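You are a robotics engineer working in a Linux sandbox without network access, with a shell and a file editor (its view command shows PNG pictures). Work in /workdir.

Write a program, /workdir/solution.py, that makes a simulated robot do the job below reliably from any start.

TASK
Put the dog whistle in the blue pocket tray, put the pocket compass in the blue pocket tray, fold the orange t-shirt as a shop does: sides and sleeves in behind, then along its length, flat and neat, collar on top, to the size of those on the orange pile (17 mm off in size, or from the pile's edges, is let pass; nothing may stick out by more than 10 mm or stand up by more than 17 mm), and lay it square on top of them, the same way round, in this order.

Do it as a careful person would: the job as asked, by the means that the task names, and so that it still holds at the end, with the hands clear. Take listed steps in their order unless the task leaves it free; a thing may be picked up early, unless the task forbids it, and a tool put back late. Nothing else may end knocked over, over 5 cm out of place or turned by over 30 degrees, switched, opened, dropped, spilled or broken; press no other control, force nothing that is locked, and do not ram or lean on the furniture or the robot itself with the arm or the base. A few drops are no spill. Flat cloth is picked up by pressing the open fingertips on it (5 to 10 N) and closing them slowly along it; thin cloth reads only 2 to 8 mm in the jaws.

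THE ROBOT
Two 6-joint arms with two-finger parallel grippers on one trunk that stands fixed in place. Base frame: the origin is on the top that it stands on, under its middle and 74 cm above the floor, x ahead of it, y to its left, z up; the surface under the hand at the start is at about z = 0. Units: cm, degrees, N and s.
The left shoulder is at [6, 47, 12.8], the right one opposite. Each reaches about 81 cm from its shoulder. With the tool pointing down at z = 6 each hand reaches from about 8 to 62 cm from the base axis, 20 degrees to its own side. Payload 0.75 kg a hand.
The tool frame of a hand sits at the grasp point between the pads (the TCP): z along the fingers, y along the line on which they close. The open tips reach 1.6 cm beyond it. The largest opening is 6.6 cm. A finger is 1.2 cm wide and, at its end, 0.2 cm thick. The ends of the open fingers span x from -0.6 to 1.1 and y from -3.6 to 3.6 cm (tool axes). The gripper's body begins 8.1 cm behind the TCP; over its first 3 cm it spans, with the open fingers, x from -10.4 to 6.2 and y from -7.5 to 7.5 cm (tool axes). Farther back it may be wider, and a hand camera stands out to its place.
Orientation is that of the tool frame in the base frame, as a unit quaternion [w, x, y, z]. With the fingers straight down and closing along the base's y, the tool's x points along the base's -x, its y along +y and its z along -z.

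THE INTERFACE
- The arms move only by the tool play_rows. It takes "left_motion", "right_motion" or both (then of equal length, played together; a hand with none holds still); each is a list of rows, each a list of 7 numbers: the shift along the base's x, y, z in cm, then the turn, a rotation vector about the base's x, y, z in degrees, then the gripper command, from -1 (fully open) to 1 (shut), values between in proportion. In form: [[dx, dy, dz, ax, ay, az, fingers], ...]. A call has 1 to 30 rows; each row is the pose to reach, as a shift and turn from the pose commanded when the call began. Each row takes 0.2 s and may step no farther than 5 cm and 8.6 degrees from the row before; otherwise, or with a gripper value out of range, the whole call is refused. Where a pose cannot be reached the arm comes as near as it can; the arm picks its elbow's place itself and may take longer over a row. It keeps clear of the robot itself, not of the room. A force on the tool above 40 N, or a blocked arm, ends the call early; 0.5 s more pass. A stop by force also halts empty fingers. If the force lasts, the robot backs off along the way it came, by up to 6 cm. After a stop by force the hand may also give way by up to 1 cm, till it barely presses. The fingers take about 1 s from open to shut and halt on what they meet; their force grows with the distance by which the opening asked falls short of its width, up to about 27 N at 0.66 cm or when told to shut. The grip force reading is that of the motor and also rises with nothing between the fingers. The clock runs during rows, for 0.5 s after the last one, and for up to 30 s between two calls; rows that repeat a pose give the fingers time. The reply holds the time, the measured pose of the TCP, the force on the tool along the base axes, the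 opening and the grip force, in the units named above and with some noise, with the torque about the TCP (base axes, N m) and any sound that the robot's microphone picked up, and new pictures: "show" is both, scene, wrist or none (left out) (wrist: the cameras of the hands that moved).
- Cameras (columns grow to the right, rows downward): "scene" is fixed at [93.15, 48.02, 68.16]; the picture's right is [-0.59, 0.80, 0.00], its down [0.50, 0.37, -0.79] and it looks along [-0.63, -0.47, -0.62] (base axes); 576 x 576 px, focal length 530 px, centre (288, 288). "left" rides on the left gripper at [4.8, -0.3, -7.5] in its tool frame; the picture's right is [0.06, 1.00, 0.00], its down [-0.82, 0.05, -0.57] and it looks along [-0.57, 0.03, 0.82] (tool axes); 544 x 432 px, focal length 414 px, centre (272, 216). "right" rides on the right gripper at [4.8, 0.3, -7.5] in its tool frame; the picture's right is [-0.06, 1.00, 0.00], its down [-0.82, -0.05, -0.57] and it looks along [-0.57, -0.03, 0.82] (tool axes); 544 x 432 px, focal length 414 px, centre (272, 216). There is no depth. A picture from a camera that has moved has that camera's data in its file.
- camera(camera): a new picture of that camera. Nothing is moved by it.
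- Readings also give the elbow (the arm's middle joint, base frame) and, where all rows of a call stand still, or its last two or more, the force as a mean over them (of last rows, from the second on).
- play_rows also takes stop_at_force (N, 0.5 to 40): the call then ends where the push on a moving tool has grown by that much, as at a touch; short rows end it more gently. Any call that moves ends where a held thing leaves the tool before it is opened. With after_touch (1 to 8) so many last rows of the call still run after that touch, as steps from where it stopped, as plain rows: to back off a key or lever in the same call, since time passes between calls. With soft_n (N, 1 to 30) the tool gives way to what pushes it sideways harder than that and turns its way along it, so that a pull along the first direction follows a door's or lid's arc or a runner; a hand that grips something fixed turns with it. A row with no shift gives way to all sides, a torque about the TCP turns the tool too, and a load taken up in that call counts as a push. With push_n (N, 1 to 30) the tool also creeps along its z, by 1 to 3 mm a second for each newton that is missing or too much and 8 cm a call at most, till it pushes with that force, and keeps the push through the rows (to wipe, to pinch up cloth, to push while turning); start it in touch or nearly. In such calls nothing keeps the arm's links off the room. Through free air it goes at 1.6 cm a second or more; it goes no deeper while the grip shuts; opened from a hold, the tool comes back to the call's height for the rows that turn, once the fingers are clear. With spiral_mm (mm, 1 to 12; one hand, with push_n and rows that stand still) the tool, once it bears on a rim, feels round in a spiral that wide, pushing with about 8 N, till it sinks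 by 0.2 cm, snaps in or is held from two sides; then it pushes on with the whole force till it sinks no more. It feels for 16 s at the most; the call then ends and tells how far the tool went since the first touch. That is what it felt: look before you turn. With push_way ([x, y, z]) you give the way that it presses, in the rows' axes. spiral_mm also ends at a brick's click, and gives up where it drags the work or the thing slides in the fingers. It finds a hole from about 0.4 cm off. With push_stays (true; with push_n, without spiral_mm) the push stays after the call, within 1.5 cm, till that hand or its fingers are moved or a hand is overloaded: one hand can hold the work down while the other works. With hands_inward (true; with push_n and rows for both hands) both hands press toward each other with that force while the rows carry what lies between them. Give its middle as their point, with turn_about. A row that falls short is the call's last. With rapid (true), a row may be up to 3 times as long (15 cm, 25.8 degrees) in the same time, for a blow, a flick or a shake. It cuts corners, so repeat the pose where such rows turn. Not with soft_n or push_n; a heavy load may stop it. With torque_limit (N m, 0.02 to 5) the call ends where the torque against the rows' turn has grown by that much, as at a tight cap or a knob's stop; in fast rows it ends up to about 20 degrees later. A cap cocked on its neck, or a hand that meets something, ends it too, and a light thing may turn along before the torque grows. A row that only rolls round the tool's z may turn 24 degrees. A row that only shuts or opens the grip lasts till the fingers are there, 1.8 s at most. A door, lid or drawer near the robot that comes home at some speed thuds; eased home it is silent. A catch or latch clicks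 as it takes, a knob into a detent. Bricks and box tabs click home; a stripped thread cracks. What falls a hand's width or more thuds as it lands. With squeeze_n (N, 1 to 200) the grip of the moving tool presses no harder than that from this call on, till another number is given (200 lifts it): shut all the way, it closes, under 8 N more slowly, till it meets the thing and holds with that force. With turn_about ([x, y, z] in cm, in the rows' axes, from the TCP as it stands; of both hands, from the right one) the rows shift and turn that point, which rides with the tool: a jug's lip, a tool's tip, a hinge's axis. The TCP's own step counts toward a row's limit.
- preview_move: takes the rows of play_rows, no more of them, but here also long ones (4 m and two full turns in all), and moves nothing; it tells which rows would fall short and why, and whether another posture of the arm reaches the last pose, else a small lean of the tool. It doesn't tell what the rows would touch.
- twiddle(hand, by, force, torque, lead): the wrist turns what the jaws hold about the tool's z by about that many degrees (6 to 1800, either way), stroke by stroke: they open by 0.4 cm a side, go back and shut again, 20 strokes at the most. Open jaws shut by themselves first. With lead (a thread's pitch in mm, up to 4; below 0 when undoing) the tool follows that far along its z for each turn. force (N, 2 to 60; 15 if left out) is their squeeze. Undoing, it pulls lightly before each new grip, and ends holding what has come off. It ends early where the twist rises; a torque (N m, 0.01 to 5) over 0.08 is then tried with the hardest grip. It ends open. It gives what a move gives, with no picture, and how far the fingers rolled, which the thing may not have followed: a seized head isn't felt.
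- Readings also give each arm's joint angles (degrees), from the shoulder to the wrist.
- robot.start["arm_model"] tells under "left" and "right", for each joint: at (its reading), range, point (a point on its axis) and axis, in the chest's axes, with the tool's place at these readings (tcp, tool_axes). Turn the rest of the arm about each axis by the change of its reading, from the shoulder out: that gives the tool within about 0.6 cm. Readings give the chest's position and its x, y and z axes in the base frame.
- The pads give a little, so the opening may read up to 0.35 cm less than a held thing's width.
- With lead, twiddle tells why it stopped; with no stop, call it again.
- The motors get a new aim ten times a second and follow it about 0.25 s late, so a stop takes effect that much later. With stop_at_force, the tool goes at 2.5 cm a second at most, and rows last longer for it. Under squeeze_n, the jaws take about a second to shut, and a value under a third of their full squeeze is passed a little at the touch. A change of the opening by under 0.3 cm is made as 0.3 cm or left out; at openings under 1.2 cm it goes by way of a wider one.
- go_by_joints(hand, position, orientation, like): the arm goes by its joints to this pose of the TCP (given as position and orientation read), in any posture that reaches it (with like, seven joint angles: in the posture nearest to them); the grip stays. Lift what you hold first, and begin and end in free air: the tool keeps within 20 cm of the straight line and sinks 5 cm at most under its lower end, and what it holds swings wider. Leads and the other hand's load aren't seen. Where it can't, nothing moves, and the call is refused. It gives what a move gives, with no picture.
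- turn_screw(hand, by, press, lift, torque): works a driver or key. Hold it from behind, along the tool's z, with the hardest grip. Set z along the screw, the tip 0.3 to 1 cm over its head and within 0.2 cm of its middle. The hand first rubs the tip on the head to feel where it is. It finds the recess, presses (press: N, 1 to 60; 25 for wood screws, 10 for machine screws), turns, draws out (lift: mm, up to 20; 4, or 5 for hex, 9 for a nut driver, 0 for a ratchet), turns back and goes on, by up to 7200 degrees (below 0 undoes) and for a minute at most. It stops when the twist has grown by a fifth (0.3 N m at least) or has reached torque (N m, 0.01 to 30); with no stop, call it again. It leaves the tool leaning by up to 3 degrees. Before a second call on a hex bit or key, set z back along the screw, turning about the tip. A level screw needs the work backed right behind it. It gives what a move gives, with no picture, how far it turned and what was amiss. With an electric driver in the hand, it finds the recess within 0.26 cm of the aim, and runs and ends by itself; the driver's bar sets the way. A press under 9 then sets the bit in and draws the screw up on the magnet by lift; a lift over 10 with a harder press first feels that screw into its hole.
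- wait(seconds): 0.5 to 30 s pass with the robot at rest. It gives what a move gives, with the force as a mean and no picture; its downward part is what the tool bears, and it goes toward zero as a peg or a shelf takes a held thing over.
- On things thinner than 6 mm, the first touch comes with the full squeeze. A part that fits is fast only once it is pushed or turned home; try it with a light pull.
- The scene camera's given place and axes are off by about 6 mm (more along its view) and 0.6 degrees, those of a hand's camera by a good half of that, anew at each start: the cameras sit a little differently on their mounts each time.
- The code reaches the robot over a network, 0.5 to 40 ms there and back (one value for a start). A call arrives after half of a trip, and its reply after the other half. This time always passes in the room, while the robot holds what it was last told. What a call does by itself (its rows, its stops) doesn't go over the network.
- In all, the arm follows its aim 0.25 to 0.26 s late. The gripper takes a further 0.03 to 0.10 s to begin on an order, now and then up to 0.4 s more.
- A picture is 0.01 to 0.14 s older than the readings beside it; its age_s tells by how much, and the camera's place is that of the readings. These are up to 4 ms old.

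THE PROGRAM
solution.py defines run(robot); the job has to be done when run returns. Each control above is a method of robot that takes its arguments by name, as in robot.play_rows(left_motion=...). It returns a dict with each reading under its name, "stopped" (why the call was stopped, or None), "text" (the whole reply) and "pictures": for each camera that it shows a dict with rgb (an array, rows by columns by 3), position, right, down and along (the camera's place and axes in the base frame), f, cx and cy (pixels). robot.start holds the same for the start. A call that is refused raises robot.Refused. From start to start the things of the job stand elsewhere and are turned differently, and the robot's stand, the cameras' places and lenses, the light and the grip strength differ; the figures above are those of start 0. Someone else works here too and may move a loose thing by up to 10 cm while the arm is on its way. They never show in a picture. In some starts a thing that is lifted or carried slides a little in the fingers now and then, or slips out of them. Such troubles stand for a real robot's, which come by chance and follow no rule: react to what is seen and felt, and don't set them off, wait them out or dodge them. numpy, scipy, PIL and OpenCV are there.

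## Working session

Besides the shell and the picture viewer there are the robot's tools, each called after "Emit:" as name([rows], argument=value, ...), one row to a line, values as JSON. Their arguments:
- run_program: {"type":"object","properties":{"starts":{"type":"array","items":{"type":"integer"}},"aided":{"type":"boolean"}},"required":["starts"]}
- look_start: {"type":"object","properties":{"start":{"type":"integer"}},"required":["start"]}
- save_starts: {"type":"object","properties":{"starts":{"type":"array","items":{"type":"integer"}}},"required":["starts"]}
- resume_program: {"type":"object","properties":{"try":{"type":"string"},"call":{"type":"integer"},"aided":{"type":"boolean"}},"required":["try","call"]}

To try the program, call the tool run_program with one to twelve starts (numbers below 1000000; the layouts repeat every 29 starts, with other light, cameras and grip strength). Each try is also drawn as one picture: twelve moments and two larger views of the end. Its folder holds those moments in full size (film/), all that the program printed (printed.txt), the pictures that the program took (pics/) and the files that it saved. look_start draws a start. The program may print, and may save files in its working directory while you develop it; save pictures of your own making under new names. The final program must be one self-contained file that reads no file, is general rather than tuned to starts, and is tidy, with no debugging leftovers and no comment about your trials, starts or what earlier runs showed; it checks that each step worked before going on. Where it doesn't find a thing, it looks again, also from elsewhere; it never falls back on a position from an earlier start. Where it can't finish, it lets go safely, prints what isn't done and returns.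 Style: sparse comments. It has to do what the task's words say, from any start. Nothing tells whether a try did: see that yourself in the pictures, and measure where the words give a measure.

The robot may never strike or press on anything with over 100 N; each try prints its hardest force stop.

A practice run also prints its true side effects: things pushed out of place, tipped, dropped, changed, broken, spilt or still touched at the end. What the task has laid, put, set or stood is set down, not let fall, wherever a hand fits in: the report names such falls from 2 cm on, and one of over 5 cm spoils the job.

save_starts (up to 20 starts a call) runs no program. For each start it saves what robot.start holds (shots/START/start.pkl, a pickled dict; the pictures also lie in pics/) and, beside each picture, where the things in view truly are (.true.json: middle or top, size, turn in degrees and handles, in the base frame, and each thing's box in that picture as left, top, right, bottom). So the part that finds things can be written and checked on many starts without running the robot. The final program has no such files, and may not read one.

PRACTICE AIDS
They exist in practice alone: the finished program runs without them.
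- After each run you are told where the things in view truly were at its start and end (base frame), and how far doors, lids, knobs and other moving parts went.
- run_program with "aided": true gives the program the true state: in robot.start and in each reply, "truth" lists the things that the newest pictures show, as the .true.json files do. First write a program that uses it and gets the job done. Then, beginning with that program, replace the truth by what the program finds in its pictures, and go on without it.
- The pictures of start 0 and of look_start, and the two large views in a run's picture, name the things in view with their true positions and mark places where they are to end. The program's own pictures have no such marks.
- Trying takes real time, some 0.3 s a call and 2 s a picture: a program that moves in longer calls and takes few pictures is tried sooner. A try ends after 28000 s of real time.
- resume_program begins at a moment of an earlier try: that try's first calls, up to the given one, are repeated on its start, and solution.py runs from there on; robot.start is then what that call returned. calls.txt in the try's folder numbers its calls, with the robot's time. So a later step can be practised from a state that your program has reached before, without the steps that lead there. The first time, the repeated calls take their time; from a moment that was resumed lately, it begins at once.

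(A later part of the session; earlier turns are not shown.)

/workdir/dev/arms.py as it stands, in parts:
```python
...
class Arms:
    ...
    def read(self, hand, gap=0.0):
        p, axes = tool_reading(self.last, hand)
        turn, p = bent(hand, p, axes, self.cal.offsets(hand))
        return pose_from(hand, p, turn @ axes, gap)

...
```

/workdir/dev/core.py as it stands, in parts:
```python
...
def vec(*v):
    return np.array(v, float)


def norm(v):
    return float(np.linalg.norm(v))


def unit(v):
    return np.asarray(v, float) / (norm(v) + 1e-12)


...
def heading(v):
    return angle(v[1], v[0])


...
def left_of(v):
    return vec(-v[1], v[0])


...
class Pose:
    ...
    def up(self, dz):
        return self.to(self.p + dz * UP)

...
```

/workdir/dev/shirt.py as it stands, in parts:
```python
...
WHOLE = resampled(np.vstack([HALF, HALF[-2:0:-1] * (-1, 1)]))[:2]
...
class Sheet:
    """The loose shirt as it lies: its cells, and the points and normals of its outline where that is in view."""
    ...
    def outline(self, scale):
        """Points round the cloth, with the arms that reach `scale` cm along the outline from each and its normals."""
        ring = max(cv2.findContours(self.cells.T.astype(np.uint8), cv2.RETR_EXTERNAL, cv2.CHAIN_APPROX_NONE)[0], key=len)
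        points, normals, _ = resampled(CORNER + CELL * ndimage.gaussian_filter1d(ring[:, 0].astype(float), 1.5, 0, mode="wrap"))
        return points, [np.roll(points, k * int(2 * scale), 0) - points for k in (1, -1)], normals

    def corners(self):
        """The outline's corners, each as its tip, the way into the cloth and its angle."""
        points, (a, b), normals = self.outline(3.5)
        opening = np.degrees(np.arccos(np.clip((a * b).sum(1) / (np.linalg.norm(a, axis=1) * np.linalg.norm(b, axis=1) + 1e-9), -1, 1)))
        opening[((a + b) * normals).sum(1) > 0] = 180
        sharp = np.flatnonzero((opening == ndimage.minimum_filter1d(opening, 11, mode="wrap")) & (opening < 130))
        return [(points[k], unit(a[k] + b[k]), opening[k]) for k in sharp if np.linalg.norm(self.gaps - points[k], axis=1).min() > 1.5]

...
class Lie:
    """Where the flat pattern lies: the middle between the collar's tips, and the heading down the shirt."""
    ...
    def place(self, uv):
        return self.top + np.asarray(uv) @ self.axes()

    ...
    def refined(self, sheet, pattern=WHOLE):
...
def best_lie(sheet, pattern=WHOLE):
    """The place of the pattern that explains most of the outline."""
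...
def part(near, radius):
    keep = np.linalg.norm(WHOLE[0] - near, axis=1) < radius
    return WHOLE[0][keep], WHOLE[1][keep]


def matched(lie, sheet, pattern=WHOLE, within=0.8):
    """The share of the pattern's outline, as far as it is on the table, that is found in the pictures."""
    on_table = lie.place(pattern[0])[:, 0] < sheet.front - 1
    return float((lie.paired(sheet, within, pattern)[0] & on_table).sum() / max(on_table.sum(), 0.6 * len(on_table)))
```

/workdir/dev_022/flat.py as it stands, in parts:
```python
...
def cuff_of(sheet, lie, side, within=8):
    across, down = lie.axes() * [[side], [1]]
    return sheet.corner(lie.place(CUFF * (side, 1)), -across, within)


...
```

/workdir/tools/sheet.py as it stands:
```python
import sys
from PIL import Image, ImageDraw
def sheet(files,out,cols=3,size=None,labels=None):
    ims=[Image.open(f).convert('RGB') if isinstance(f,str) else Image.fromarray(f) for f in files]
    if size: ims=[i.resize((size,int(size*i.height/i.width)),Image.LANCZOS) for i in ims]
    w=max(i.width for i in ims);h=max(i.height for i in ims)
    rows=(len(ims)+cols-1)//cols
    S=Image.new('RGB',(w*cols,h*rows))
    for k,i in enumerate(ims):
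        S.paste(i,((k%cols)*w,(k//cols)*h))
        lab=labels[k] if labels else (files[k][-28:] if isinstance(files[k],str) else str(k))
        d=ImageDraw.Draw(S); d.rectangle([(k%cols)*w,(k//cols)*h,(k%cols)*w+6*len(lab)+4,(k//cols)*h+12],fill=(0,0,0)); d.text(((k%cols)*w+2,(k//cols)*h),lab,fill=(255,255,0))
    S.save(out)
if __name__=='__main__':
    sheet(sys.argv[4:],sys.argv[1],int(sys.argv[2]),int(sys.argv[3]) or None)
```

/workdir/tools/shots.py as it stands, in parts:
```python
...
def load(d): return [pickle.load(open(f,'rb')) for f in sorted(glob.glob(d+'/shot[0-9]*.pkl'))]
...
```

```bash
cd /workdir; cat > /tmp/p3.py <<'E'
exec(open('/workdir/tools/lib.py').read())
from itertools import permutations
D=pickle.load(open('/tmp/states.pkl','rb'))
def mk(v):
    s=Sheet.__new__(Sheet);s.__dict__.update(v);return s
LOWER=part(vec(0,43),19)
keep=WHOLE[0][:,1]<13;UPPER=WHOLE[0][keep],WHOLE[1][keep]
def pairs(sh,span,v,pattern,sign):
    out=[]
    for a,b in permutations(sh.corners(),2):
        line=a[0]-b[0];down=left_of(unit(line))
        if span[0]<norm(line)<span[1] and sign*(a[1]+b[1])@down<0:
            lie=Lie((a[0]+b[0])/2-v*down,heading(down)).refined(sh,pattern)
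            out.append((matched(lie,sh,pattern,1.1),lie,a,b))
    return sorted(out,key=lambda o:-o[0])
res=[]
for name,v,C,im in D:
    sh=mk(v);H=pairs(sh,(26,35),43,LOWER,1)
    tr=lambda o,P,w:all(np.linalg.norm(P-c[0],axis=1).min()<w for c in o[2:])
    lie=best_lie(sh);up=best_lie(sh,UPPER)
    cf=[cuff_of(sh,up,s,9) for s in(1,-1)];cw=[cuff_of(sh,lie,s,9) for s in(1,-1)]
    f=lambda cf:None if None in cf else max(np.linalg.norm(C[2:4]-c[0],axis=1).min() for c in cf)
    res.append(dict(name=name,area=sh.area,hs=H[0][0] if H else 0,ht=bool(H) and tr(H[0],C[:2],4),hd=norm(C[0]-C[1]),m=matched(lie,sh),mu=matched(up,sh,UPPER),mwu=matched(lie,sh,UPPER),eu=f(cf),ew=f(cw),turn=lie.turn,tu=up.turn))
pickle.dump(res,open('/tmp/res.pkl','wb'))
print('true hems',np.sort([r['hs'] for r in res if r['ht']]).round(2).tolist()[:30])
print('false hems',[(r['name'],round(r['hs'],2)) for r in sorted(res,key=lambda r:-r['hs']) if not r['ht']][:14])
print('no pair but wide',[(r['name'],round(r['hd'])) for r in res if not r['ht'] and r['hd']>27])
print()
for r in sorted(res,key=lambda r:-r['mu']):
    if r['hs']<0.7 and r['mu']>.3: print(r['name'],'A%.0f mu%.2f'%(r['area'],r['mu']),'e',r['eu'] and round(r['eu']),'| m%.2f'%r['m'],'e',r['ew'] and round(r['ew']),end=' ;; ')
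E
export OMP_NUM_THREADS=1; time python3 /tmp/p3.py
```

```text
true hems [0.51, 0.63, 0.74, 0.74, 0.76, 0.77, 0.77, 0.78, 0.89, 0.95, 0.96, 0.98, 0.98, 0.99, 0.99, 1.0, 1.0, 1.0, 1.0, 1.0, 1.0, 1.0, 1.0, 1.0, 1.0, 1.0, 1.0, 1.0, 1.0, 1.0]
false hems [('022/20 #35', 0.8), ('013/10 #33', 0.73), ('019/11 #23', 0.72), ('022/20 #25', 0.7), ('022/20 #52', 0.7), ('013/5 #26', 0.69), ('022/23 #33', 0.69), ('022/16 #36', 0.67), ('013/16 #21', 0.66), ('013/21 #21', 0.65), ('019/2 #21', 0.65), ('020/10 #21', 0.65), ('013/25 #36', 0.64), ('022/7 #19', 0.64)]
no pair but wide [('013/11 #20', 28), ('013/16 #21', 30), ('013/21 #21', 29), ('013/21 #30', 29), ('013/22 #24', 30), ('013/25 #33', 28), ('014/5 #20', 29), ('014/6 #20', 30), ('014/9 #21', 29), ('014/11 #20', 30), ('014/21 #21', 30), ('019/2 #21', 30), ('019/5 #20', 30), ('019/6 #20', 29), ('019/10 #21', 31), ('019/11 #23', 28), ('019/21 #21', 30), ('019/22 #31', 28), ('020/7 #23', 30), ('020/10 #21', 30), ('022/1 #20', 29), ('022/3 #20', 31), ('022/7 #19', 28), ('022/7 #22', 29), ('022/7 #78', 28), ('022/12 #25', 28), ('022/12 #31', 29), ('022/12 #34', 27), ('022/14 #19', 31), ('022/14 #22', 28), ('022/16 #36', 28), ('022/20 #28', 29), ('022/23 #19', 29), ('022/23 #33', 30), ('022/28 #20', 30), ('022/28 #23', 30)]

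022/14 #31 A1029 mu0.97 e 2 | m0.56 e 2 ;; 013/26 #21 A1033 mu0.96 e 2 | m0.58 e 2 ;; 022/12 #25 A705 mu0.95 e 1 | m0.40 e 1 ;; 013/22 #31 A1018 mu0.93 e 3 | m0.57 e 3 ;; 013/21 #27 A1054 mu0.92 e None | m0.64 e None ;; 013/25 #36 A1055 mu0.92 e 1 | m0.53 e 1 ;; 013/5 #26 A1043 mu0.91 e 2 | m0.57 e 2 ;; 013/10 #30 A1116 mu0.90 e None | m0.50 e None ;; 013/16 #21 A915 mu0.88 e 2 | m0.46 e 2 ;; 013/25 #42 A1109 mu0.87 e 8 | m0.59 e 8 ;; 022/23 #19 A913 mu0.87 e 1 | m0.53 e 1 ;; 013/6 #28 A1087 mu0.86 e None | m0.57 e None ;; 014/9 #21 A918 mu0.86 e 1 | m0.53 e 1 ;; 020/8 #20 A926 mu0.86 e 1 | m0.47 e 1 ;; 013/26 #32 A1193 mu0.85 e None | m0.62 e None ;; 014/5 #20 A958 mu0.85 e 2 | m0.51 e 2 ;; 020/10 #21 A929 mu0.85 e 2 | m0.55 e 2 ;; 013/11 #20 A902 mu0.84 e 2 | m0.44 e 2 ;; 013/21 #30 A929 mu0.84 e 1 | m0.54 e 1 ;; 019/2 #21 A916 mu0.84 e 2 | m0.50 e 2 ;; 019/10 #21 A915 mu0.84 e 2 | m0.53 e 2 ;; 022/3 #20 A820 mu0.84 e 1 | m0.43 e 1 ;; 022/16 #36 A974 mu0.84 e 1 | m0.56 e 1 ;; 014/11 #20 A927 mu0.83 e 1 | m0.50 e 1 ;; 014/21 #21 A864 mu0.83 e 1 | m0.46 e 1 ;; 022/20 #40 A853 mu0.83 e 1 | m0.44 e 1 ;; 022/7 #22 A929 mu0.82 e 1 | m0.52 e 1 ;; 019/6 #20 A954 mu0.82 e 2 | m0.52 e 2 ;; 022/12 #22 A512 mu0.82 e 5 | m0.31 e 5 ;; 022/12 #28 A1144 mu0.82 e 1 | m0.57 e 1 ;; 022/12 #34 A889 mu0.82 e None | m0.43 e None ;; 022/20 #28 A831 mu0.82 e 1 | m0.48 e 1 ;; 022/1 #20 A859 mu0.81 e 2 | m0.51 e 2 ;; 019/5 #20 A853 mu0.80 e 2 | m0.50 e 2 ;; 019/25 #26 A1021 mu0.80 e 2 | m0.47 e 2 ;; 022/14 #35 A1030 mu0.80 e 8 | m0.51 e 8 ;; 013/0 #29 A1004 mu0.79 e 1 | m0.51 e 1 ;; 013/21 #21 A868 mu0.79 e 1 | m0.40 e 1 ;; 019/22 #31 A1417 mu0.77 e 1 | m0.77 e 1 ;; 022/14 #19 A815 mu0.76 e None | m0.35 e None ;; 022/28 #23 A805 mu0.76 e 1 | m0.34 e 1 ;; 019/21 #21 A812 mu0.76 e None | m0.42 e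 2 ;; 014/6 #20 A839 mu0.75 e 2 | m0.35 e 2 ;; 020/7 #23 A738 mu0.75 e 1 | m0.37 e 1 ;; 022/23 #33 A1034 mu0.74 e None | m0.57 e None ;; 022/7 #19 A799 mu0.74 e 2 | m0.32 e None ;; 022/12 #31 A887 mu0.74 e None | m0.50 e None ;; 022/14 #22 A752 mu0.74 e None | m0.47 e None ;; 013/6 #23 A943 mu0.71 e 1 | m0.44 e 1 ;; 013/22 #24 A836 mu0.71 e None | m0.38 e None ;; 022/7 #78 A844 mu0.67 e None | m0.43 e None ;; 022/28 #20 A724 mu0.67 e 2 | m0.40 e 2 ;; 013/5 #23 A974 mu0.66 e None | m0.40 e None ;; 019/11 #20 A683 mu0.66 e None | m0.35 e None ;; 020/0 #21 A612 mu0.66 e 3 | m0.30 e 3 ;; 022/13 #19 A1333 mu0.66 e None | m0.61 e 2 ;; 019/16 #24 A625 mu0.65 e 1 | m0.26 e None ;; 013/25 #33 A823 mu0.61 e None | m0.43 e None ;; 013/26 #28 A541 mu0.61 e None | m0.30 e None ;; 022/14 #28 A482 mu0.61 e None | m0.32 e None ;; 019/16 #21 A622 mu0.60 e 2 | m0.24 e None ;; 020/7 #30 A458 mu0.60 e None | m0.24 e 15 ;; 014/16 #21 A610 mu0.59 e 14 | m0.25 e None ;; 019/16 #27 A560 mu0.59 e None | m0.24 e None ;; 020/7 #26 A482 mu0.59 e None | m0.23 e None ;; 022/16 #20 A535 mu0.58 e None | m0.24 e None ;; 020/26 #21 A594 mu0.56 e 17 | m0.27 e None ;; 022/7 #46 A432 mu0.55 e None | m0.21 e None ;; 022/7 #54 A820 mu0.50 e None | m0.46 e None ;; 022/7 #57 A761 mu0.50 e None | m0.41 e None ;; 022/12 #19 A446 mu0.50 e None | m0.29 e None ;; 013/5 #20 A537 mu0.47 e 25 | m0.27 e None ;; 013/22 #21 A720 mu0.47 e None | m0.36 e None ;; 022/12 #49 A773 mu0.45 e None | m0.39 e None ;; 
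real	0m51.173s
user	0m50.984s
sys	0m0.597s
```

```bash
cd /workdir; cat > /tmp/p4.py <<'E'
exec(open('/tmp/p3.py').read().split('res=[]')[0])
res=pickle.load(open('/tmp/res.pkl','rb'));ims=[];labs=[]
for (name,v,C,im),r in zip(D,res):
    if (r['hs']<.735 and r['mu']>.64 and r['eu'] is None) or (r['ht'] and r['hs']<.75):
        sh=mk(v);up=best_lie(sh,UPPER);uv=lambda p:(int((44-p[1])*3),int((62-p[0])*3));im=im.copy()
        for p in up.place(UPPER[0]): cv2.circle(im,uv(p),0,(0,0,255),-1)
        for p in sh.gaps[::5]: cv2.circle(im,uv(p),1,(255,0,255),-1)
        for c in sh.corners(): cv2.circle(im,uv(c[0]),2,(0,160,0),-1);cv2.line(im,uv(c[0]),uv(c[0]+4*c[1]),(0,100,0))
        ims.append(im);labs.append(name+' %.2f %.2f'%(r['mu'],r['hs']))
contact(ims,'view/a.png',7,None,labs)
E
export OMP_NUM_THREADS=1; python3 /tmp/p4.py && echo ok
```

```text
ok
```

View /workdir/view/a.png

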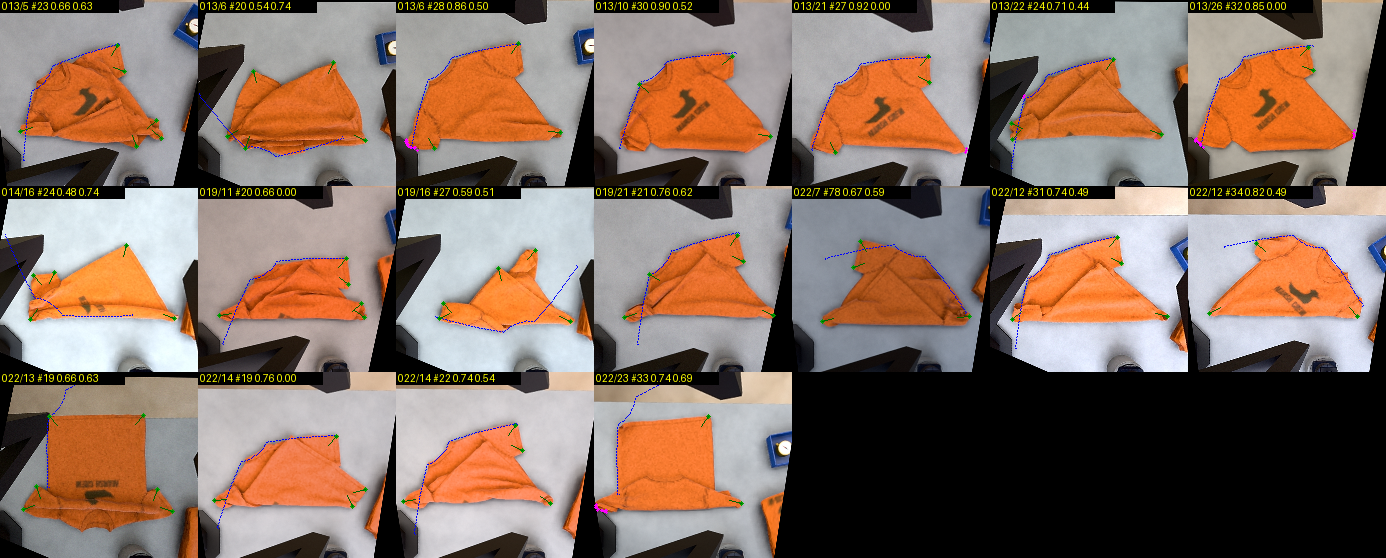

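```bash
cd /workdir; cat > /tmp/p5.py <<'E'
exec(open('/tmp/p3.py').read().split('res=[]')[0])
res=pickle.load(open('/tmp/res.pkl','rb'));T=[];F=[];miss=[]
for (name,v,C,im),r in zip(D,res):
    if r['hs']>.735: continue
    sh=mk(v);pts=sh.outline(1)[0];cs=[c for c in sh.corners() if c[2]<115]
    idx=[np.linalg.norm(pts-c[0],axis=1).argmin() for c in cs];got=False
    for a,b,i,j in zip(cs,cs[1:]+cs[:1],idx,np.roll(idx,-1)):
        arc=np.roll(pts,-i,0)[:(j-i)%len(pts)+1];ch=norm(a[0]-b[0]);bul=np.abs((arc-a[0])@left_of(unit(b[0]-a[0]))).max()
        if 33<ch<52 and bul>4:
            e=max(np.linalg.norm(C[2:4]-c[0],axis=1).min() for c in(a,b));ok=e<9 and norm(C[2]-C[3])>25
            (T if ok else F).append(f"{name} A{sh.area:.0f} c{ch:.0f} L{len(arc)/2:.0f} b{bul:.0f}"+(f" e{e:.0f}" if e>3.5 else ''));got|=ok
    if not got and norm(C[2]-C[3])>36: miss.append(name)
print('TRUE',len(T),'; '.join(t.split(' ',2)[2] for t in T));print('FALSE','; '.join(F));print('MISS',miss)
E
export OMP_NUM_THREADS=1; python3 /tmp/p5.py
```

```text
TRUE 56 A1004 c47 L53 b10; A974 c43 L50 b9; A1043 c47 L56 b12; A943 c45 L51 b10; A902 c46 L54 b11; A915 c48 L56 b11; A868 c47 L53 b10; A929 c46 L53 b10; A836 c43 L50 b9; A1018 c46 L55 b12; A1018 c46 L86 b30; A823 c44 L48 b7 e5; A1055 c46 L54 b11; A1033 c48 L56 b12; A958 c47 L54 b10; A839 c47 L52 b9; A918 c47 L54 b10; A927 c47 L54 b10; A610 c47 L52 b6; A864 c46 L54 b10; A916 c48 L55 b11; A853 c46 L52 b9; A954 c48 L54 b10; A915 c47 L53 b10; A683 c47 L51 b8; A912 c46 L52 b10; A622 c47 L52 b6; A812 c46 L52 b8; A1417 c43 L96 b30 e9; A1417 c48 L54 b10; A1021 c44 L54 b11; A612 c47 L54 b8; A738 c47 L52 b9; A926 c46 L54 b12; A929 c47 L54 b10; A859 c46 L52 b9; A820 c46 L54 b10; A799 c45 L52 b8; A929 c46 L52 b9; A844 c44 L48 b7; A446 c44 L48 b5; A512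 c49 L62 b13 e5; A705 c47 L55 b12; A1144 c48 L55 b11; A887 c44 L50 b9; A1333 c50 L54 b7; A815 c46 L51 b8; A752 c45 L50 b8; A1029 c49 L56 b12; A1030 c44 L58 b14 e8; A535 c48 L51 b5; A974 c48 L54 b10; A831 c46 L52 b9; A913 c45 L52 b10; A724 c45 L51 b9; A805 c45 L50 b9
FALSE 013/5 #23 A974 c34 L40 b5 e34; 013/16 #21 A915 c48 L52 b4 e34; 013/21 #21 A868 c48 L50 b4 e35; 013/22 #21 A720 c34 L80 b23 e29; 013/22 #21 A720 c34 L46 b10 e29; 013/25 #36 A1055 c33 L40 b5 e34; 013/26 #28 A541 c48 L54 b6 e16; 014/5 #20 A958 c34 L39 b5 e34; 014/16 #21 A610 c48 L54 b4 e14; 014/21 #21 A864 c43 L79 b25 e9; 019/16 #21 A622 c49 L54 b4 e15; 019/16 #24 A625 c51 L55 b5 e13; 020/0 #21 A612 c48 L54 b6 e9; 022/7 #54 A820 c43 L68 b20 e24; 022/7 #54 A820 c34 L38 b5 e24; 022/7 #57 A761 c46 L50 b5 e27; 022/12 #28 A1144 c50 L54 b4 e32; 022/12 #34 A889 c49 L83 b26 e29; 022/13 #19 A1333 c34 L38 b6 e33; 022/14 #19 A815 c51 L56 b6 e21; 022/14 #28 A482 c51 L56 b7 e27; 022/16 #36 A974 c33 L38 b6 e34; 022/23 #19 A913 c33 L38 b5 e33
MISS ['013/6 #28', '013/10 #30', '013/10 #33', '013/21 #27', '013/25 #42', '013/26 #28', '013/26 #32', '019/16 #24', '020/7 #26', '020/7 #30', '020/26 #21', '022/12 #34', '022/20 #40', '022/20 #52', '022/23 #33']
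```

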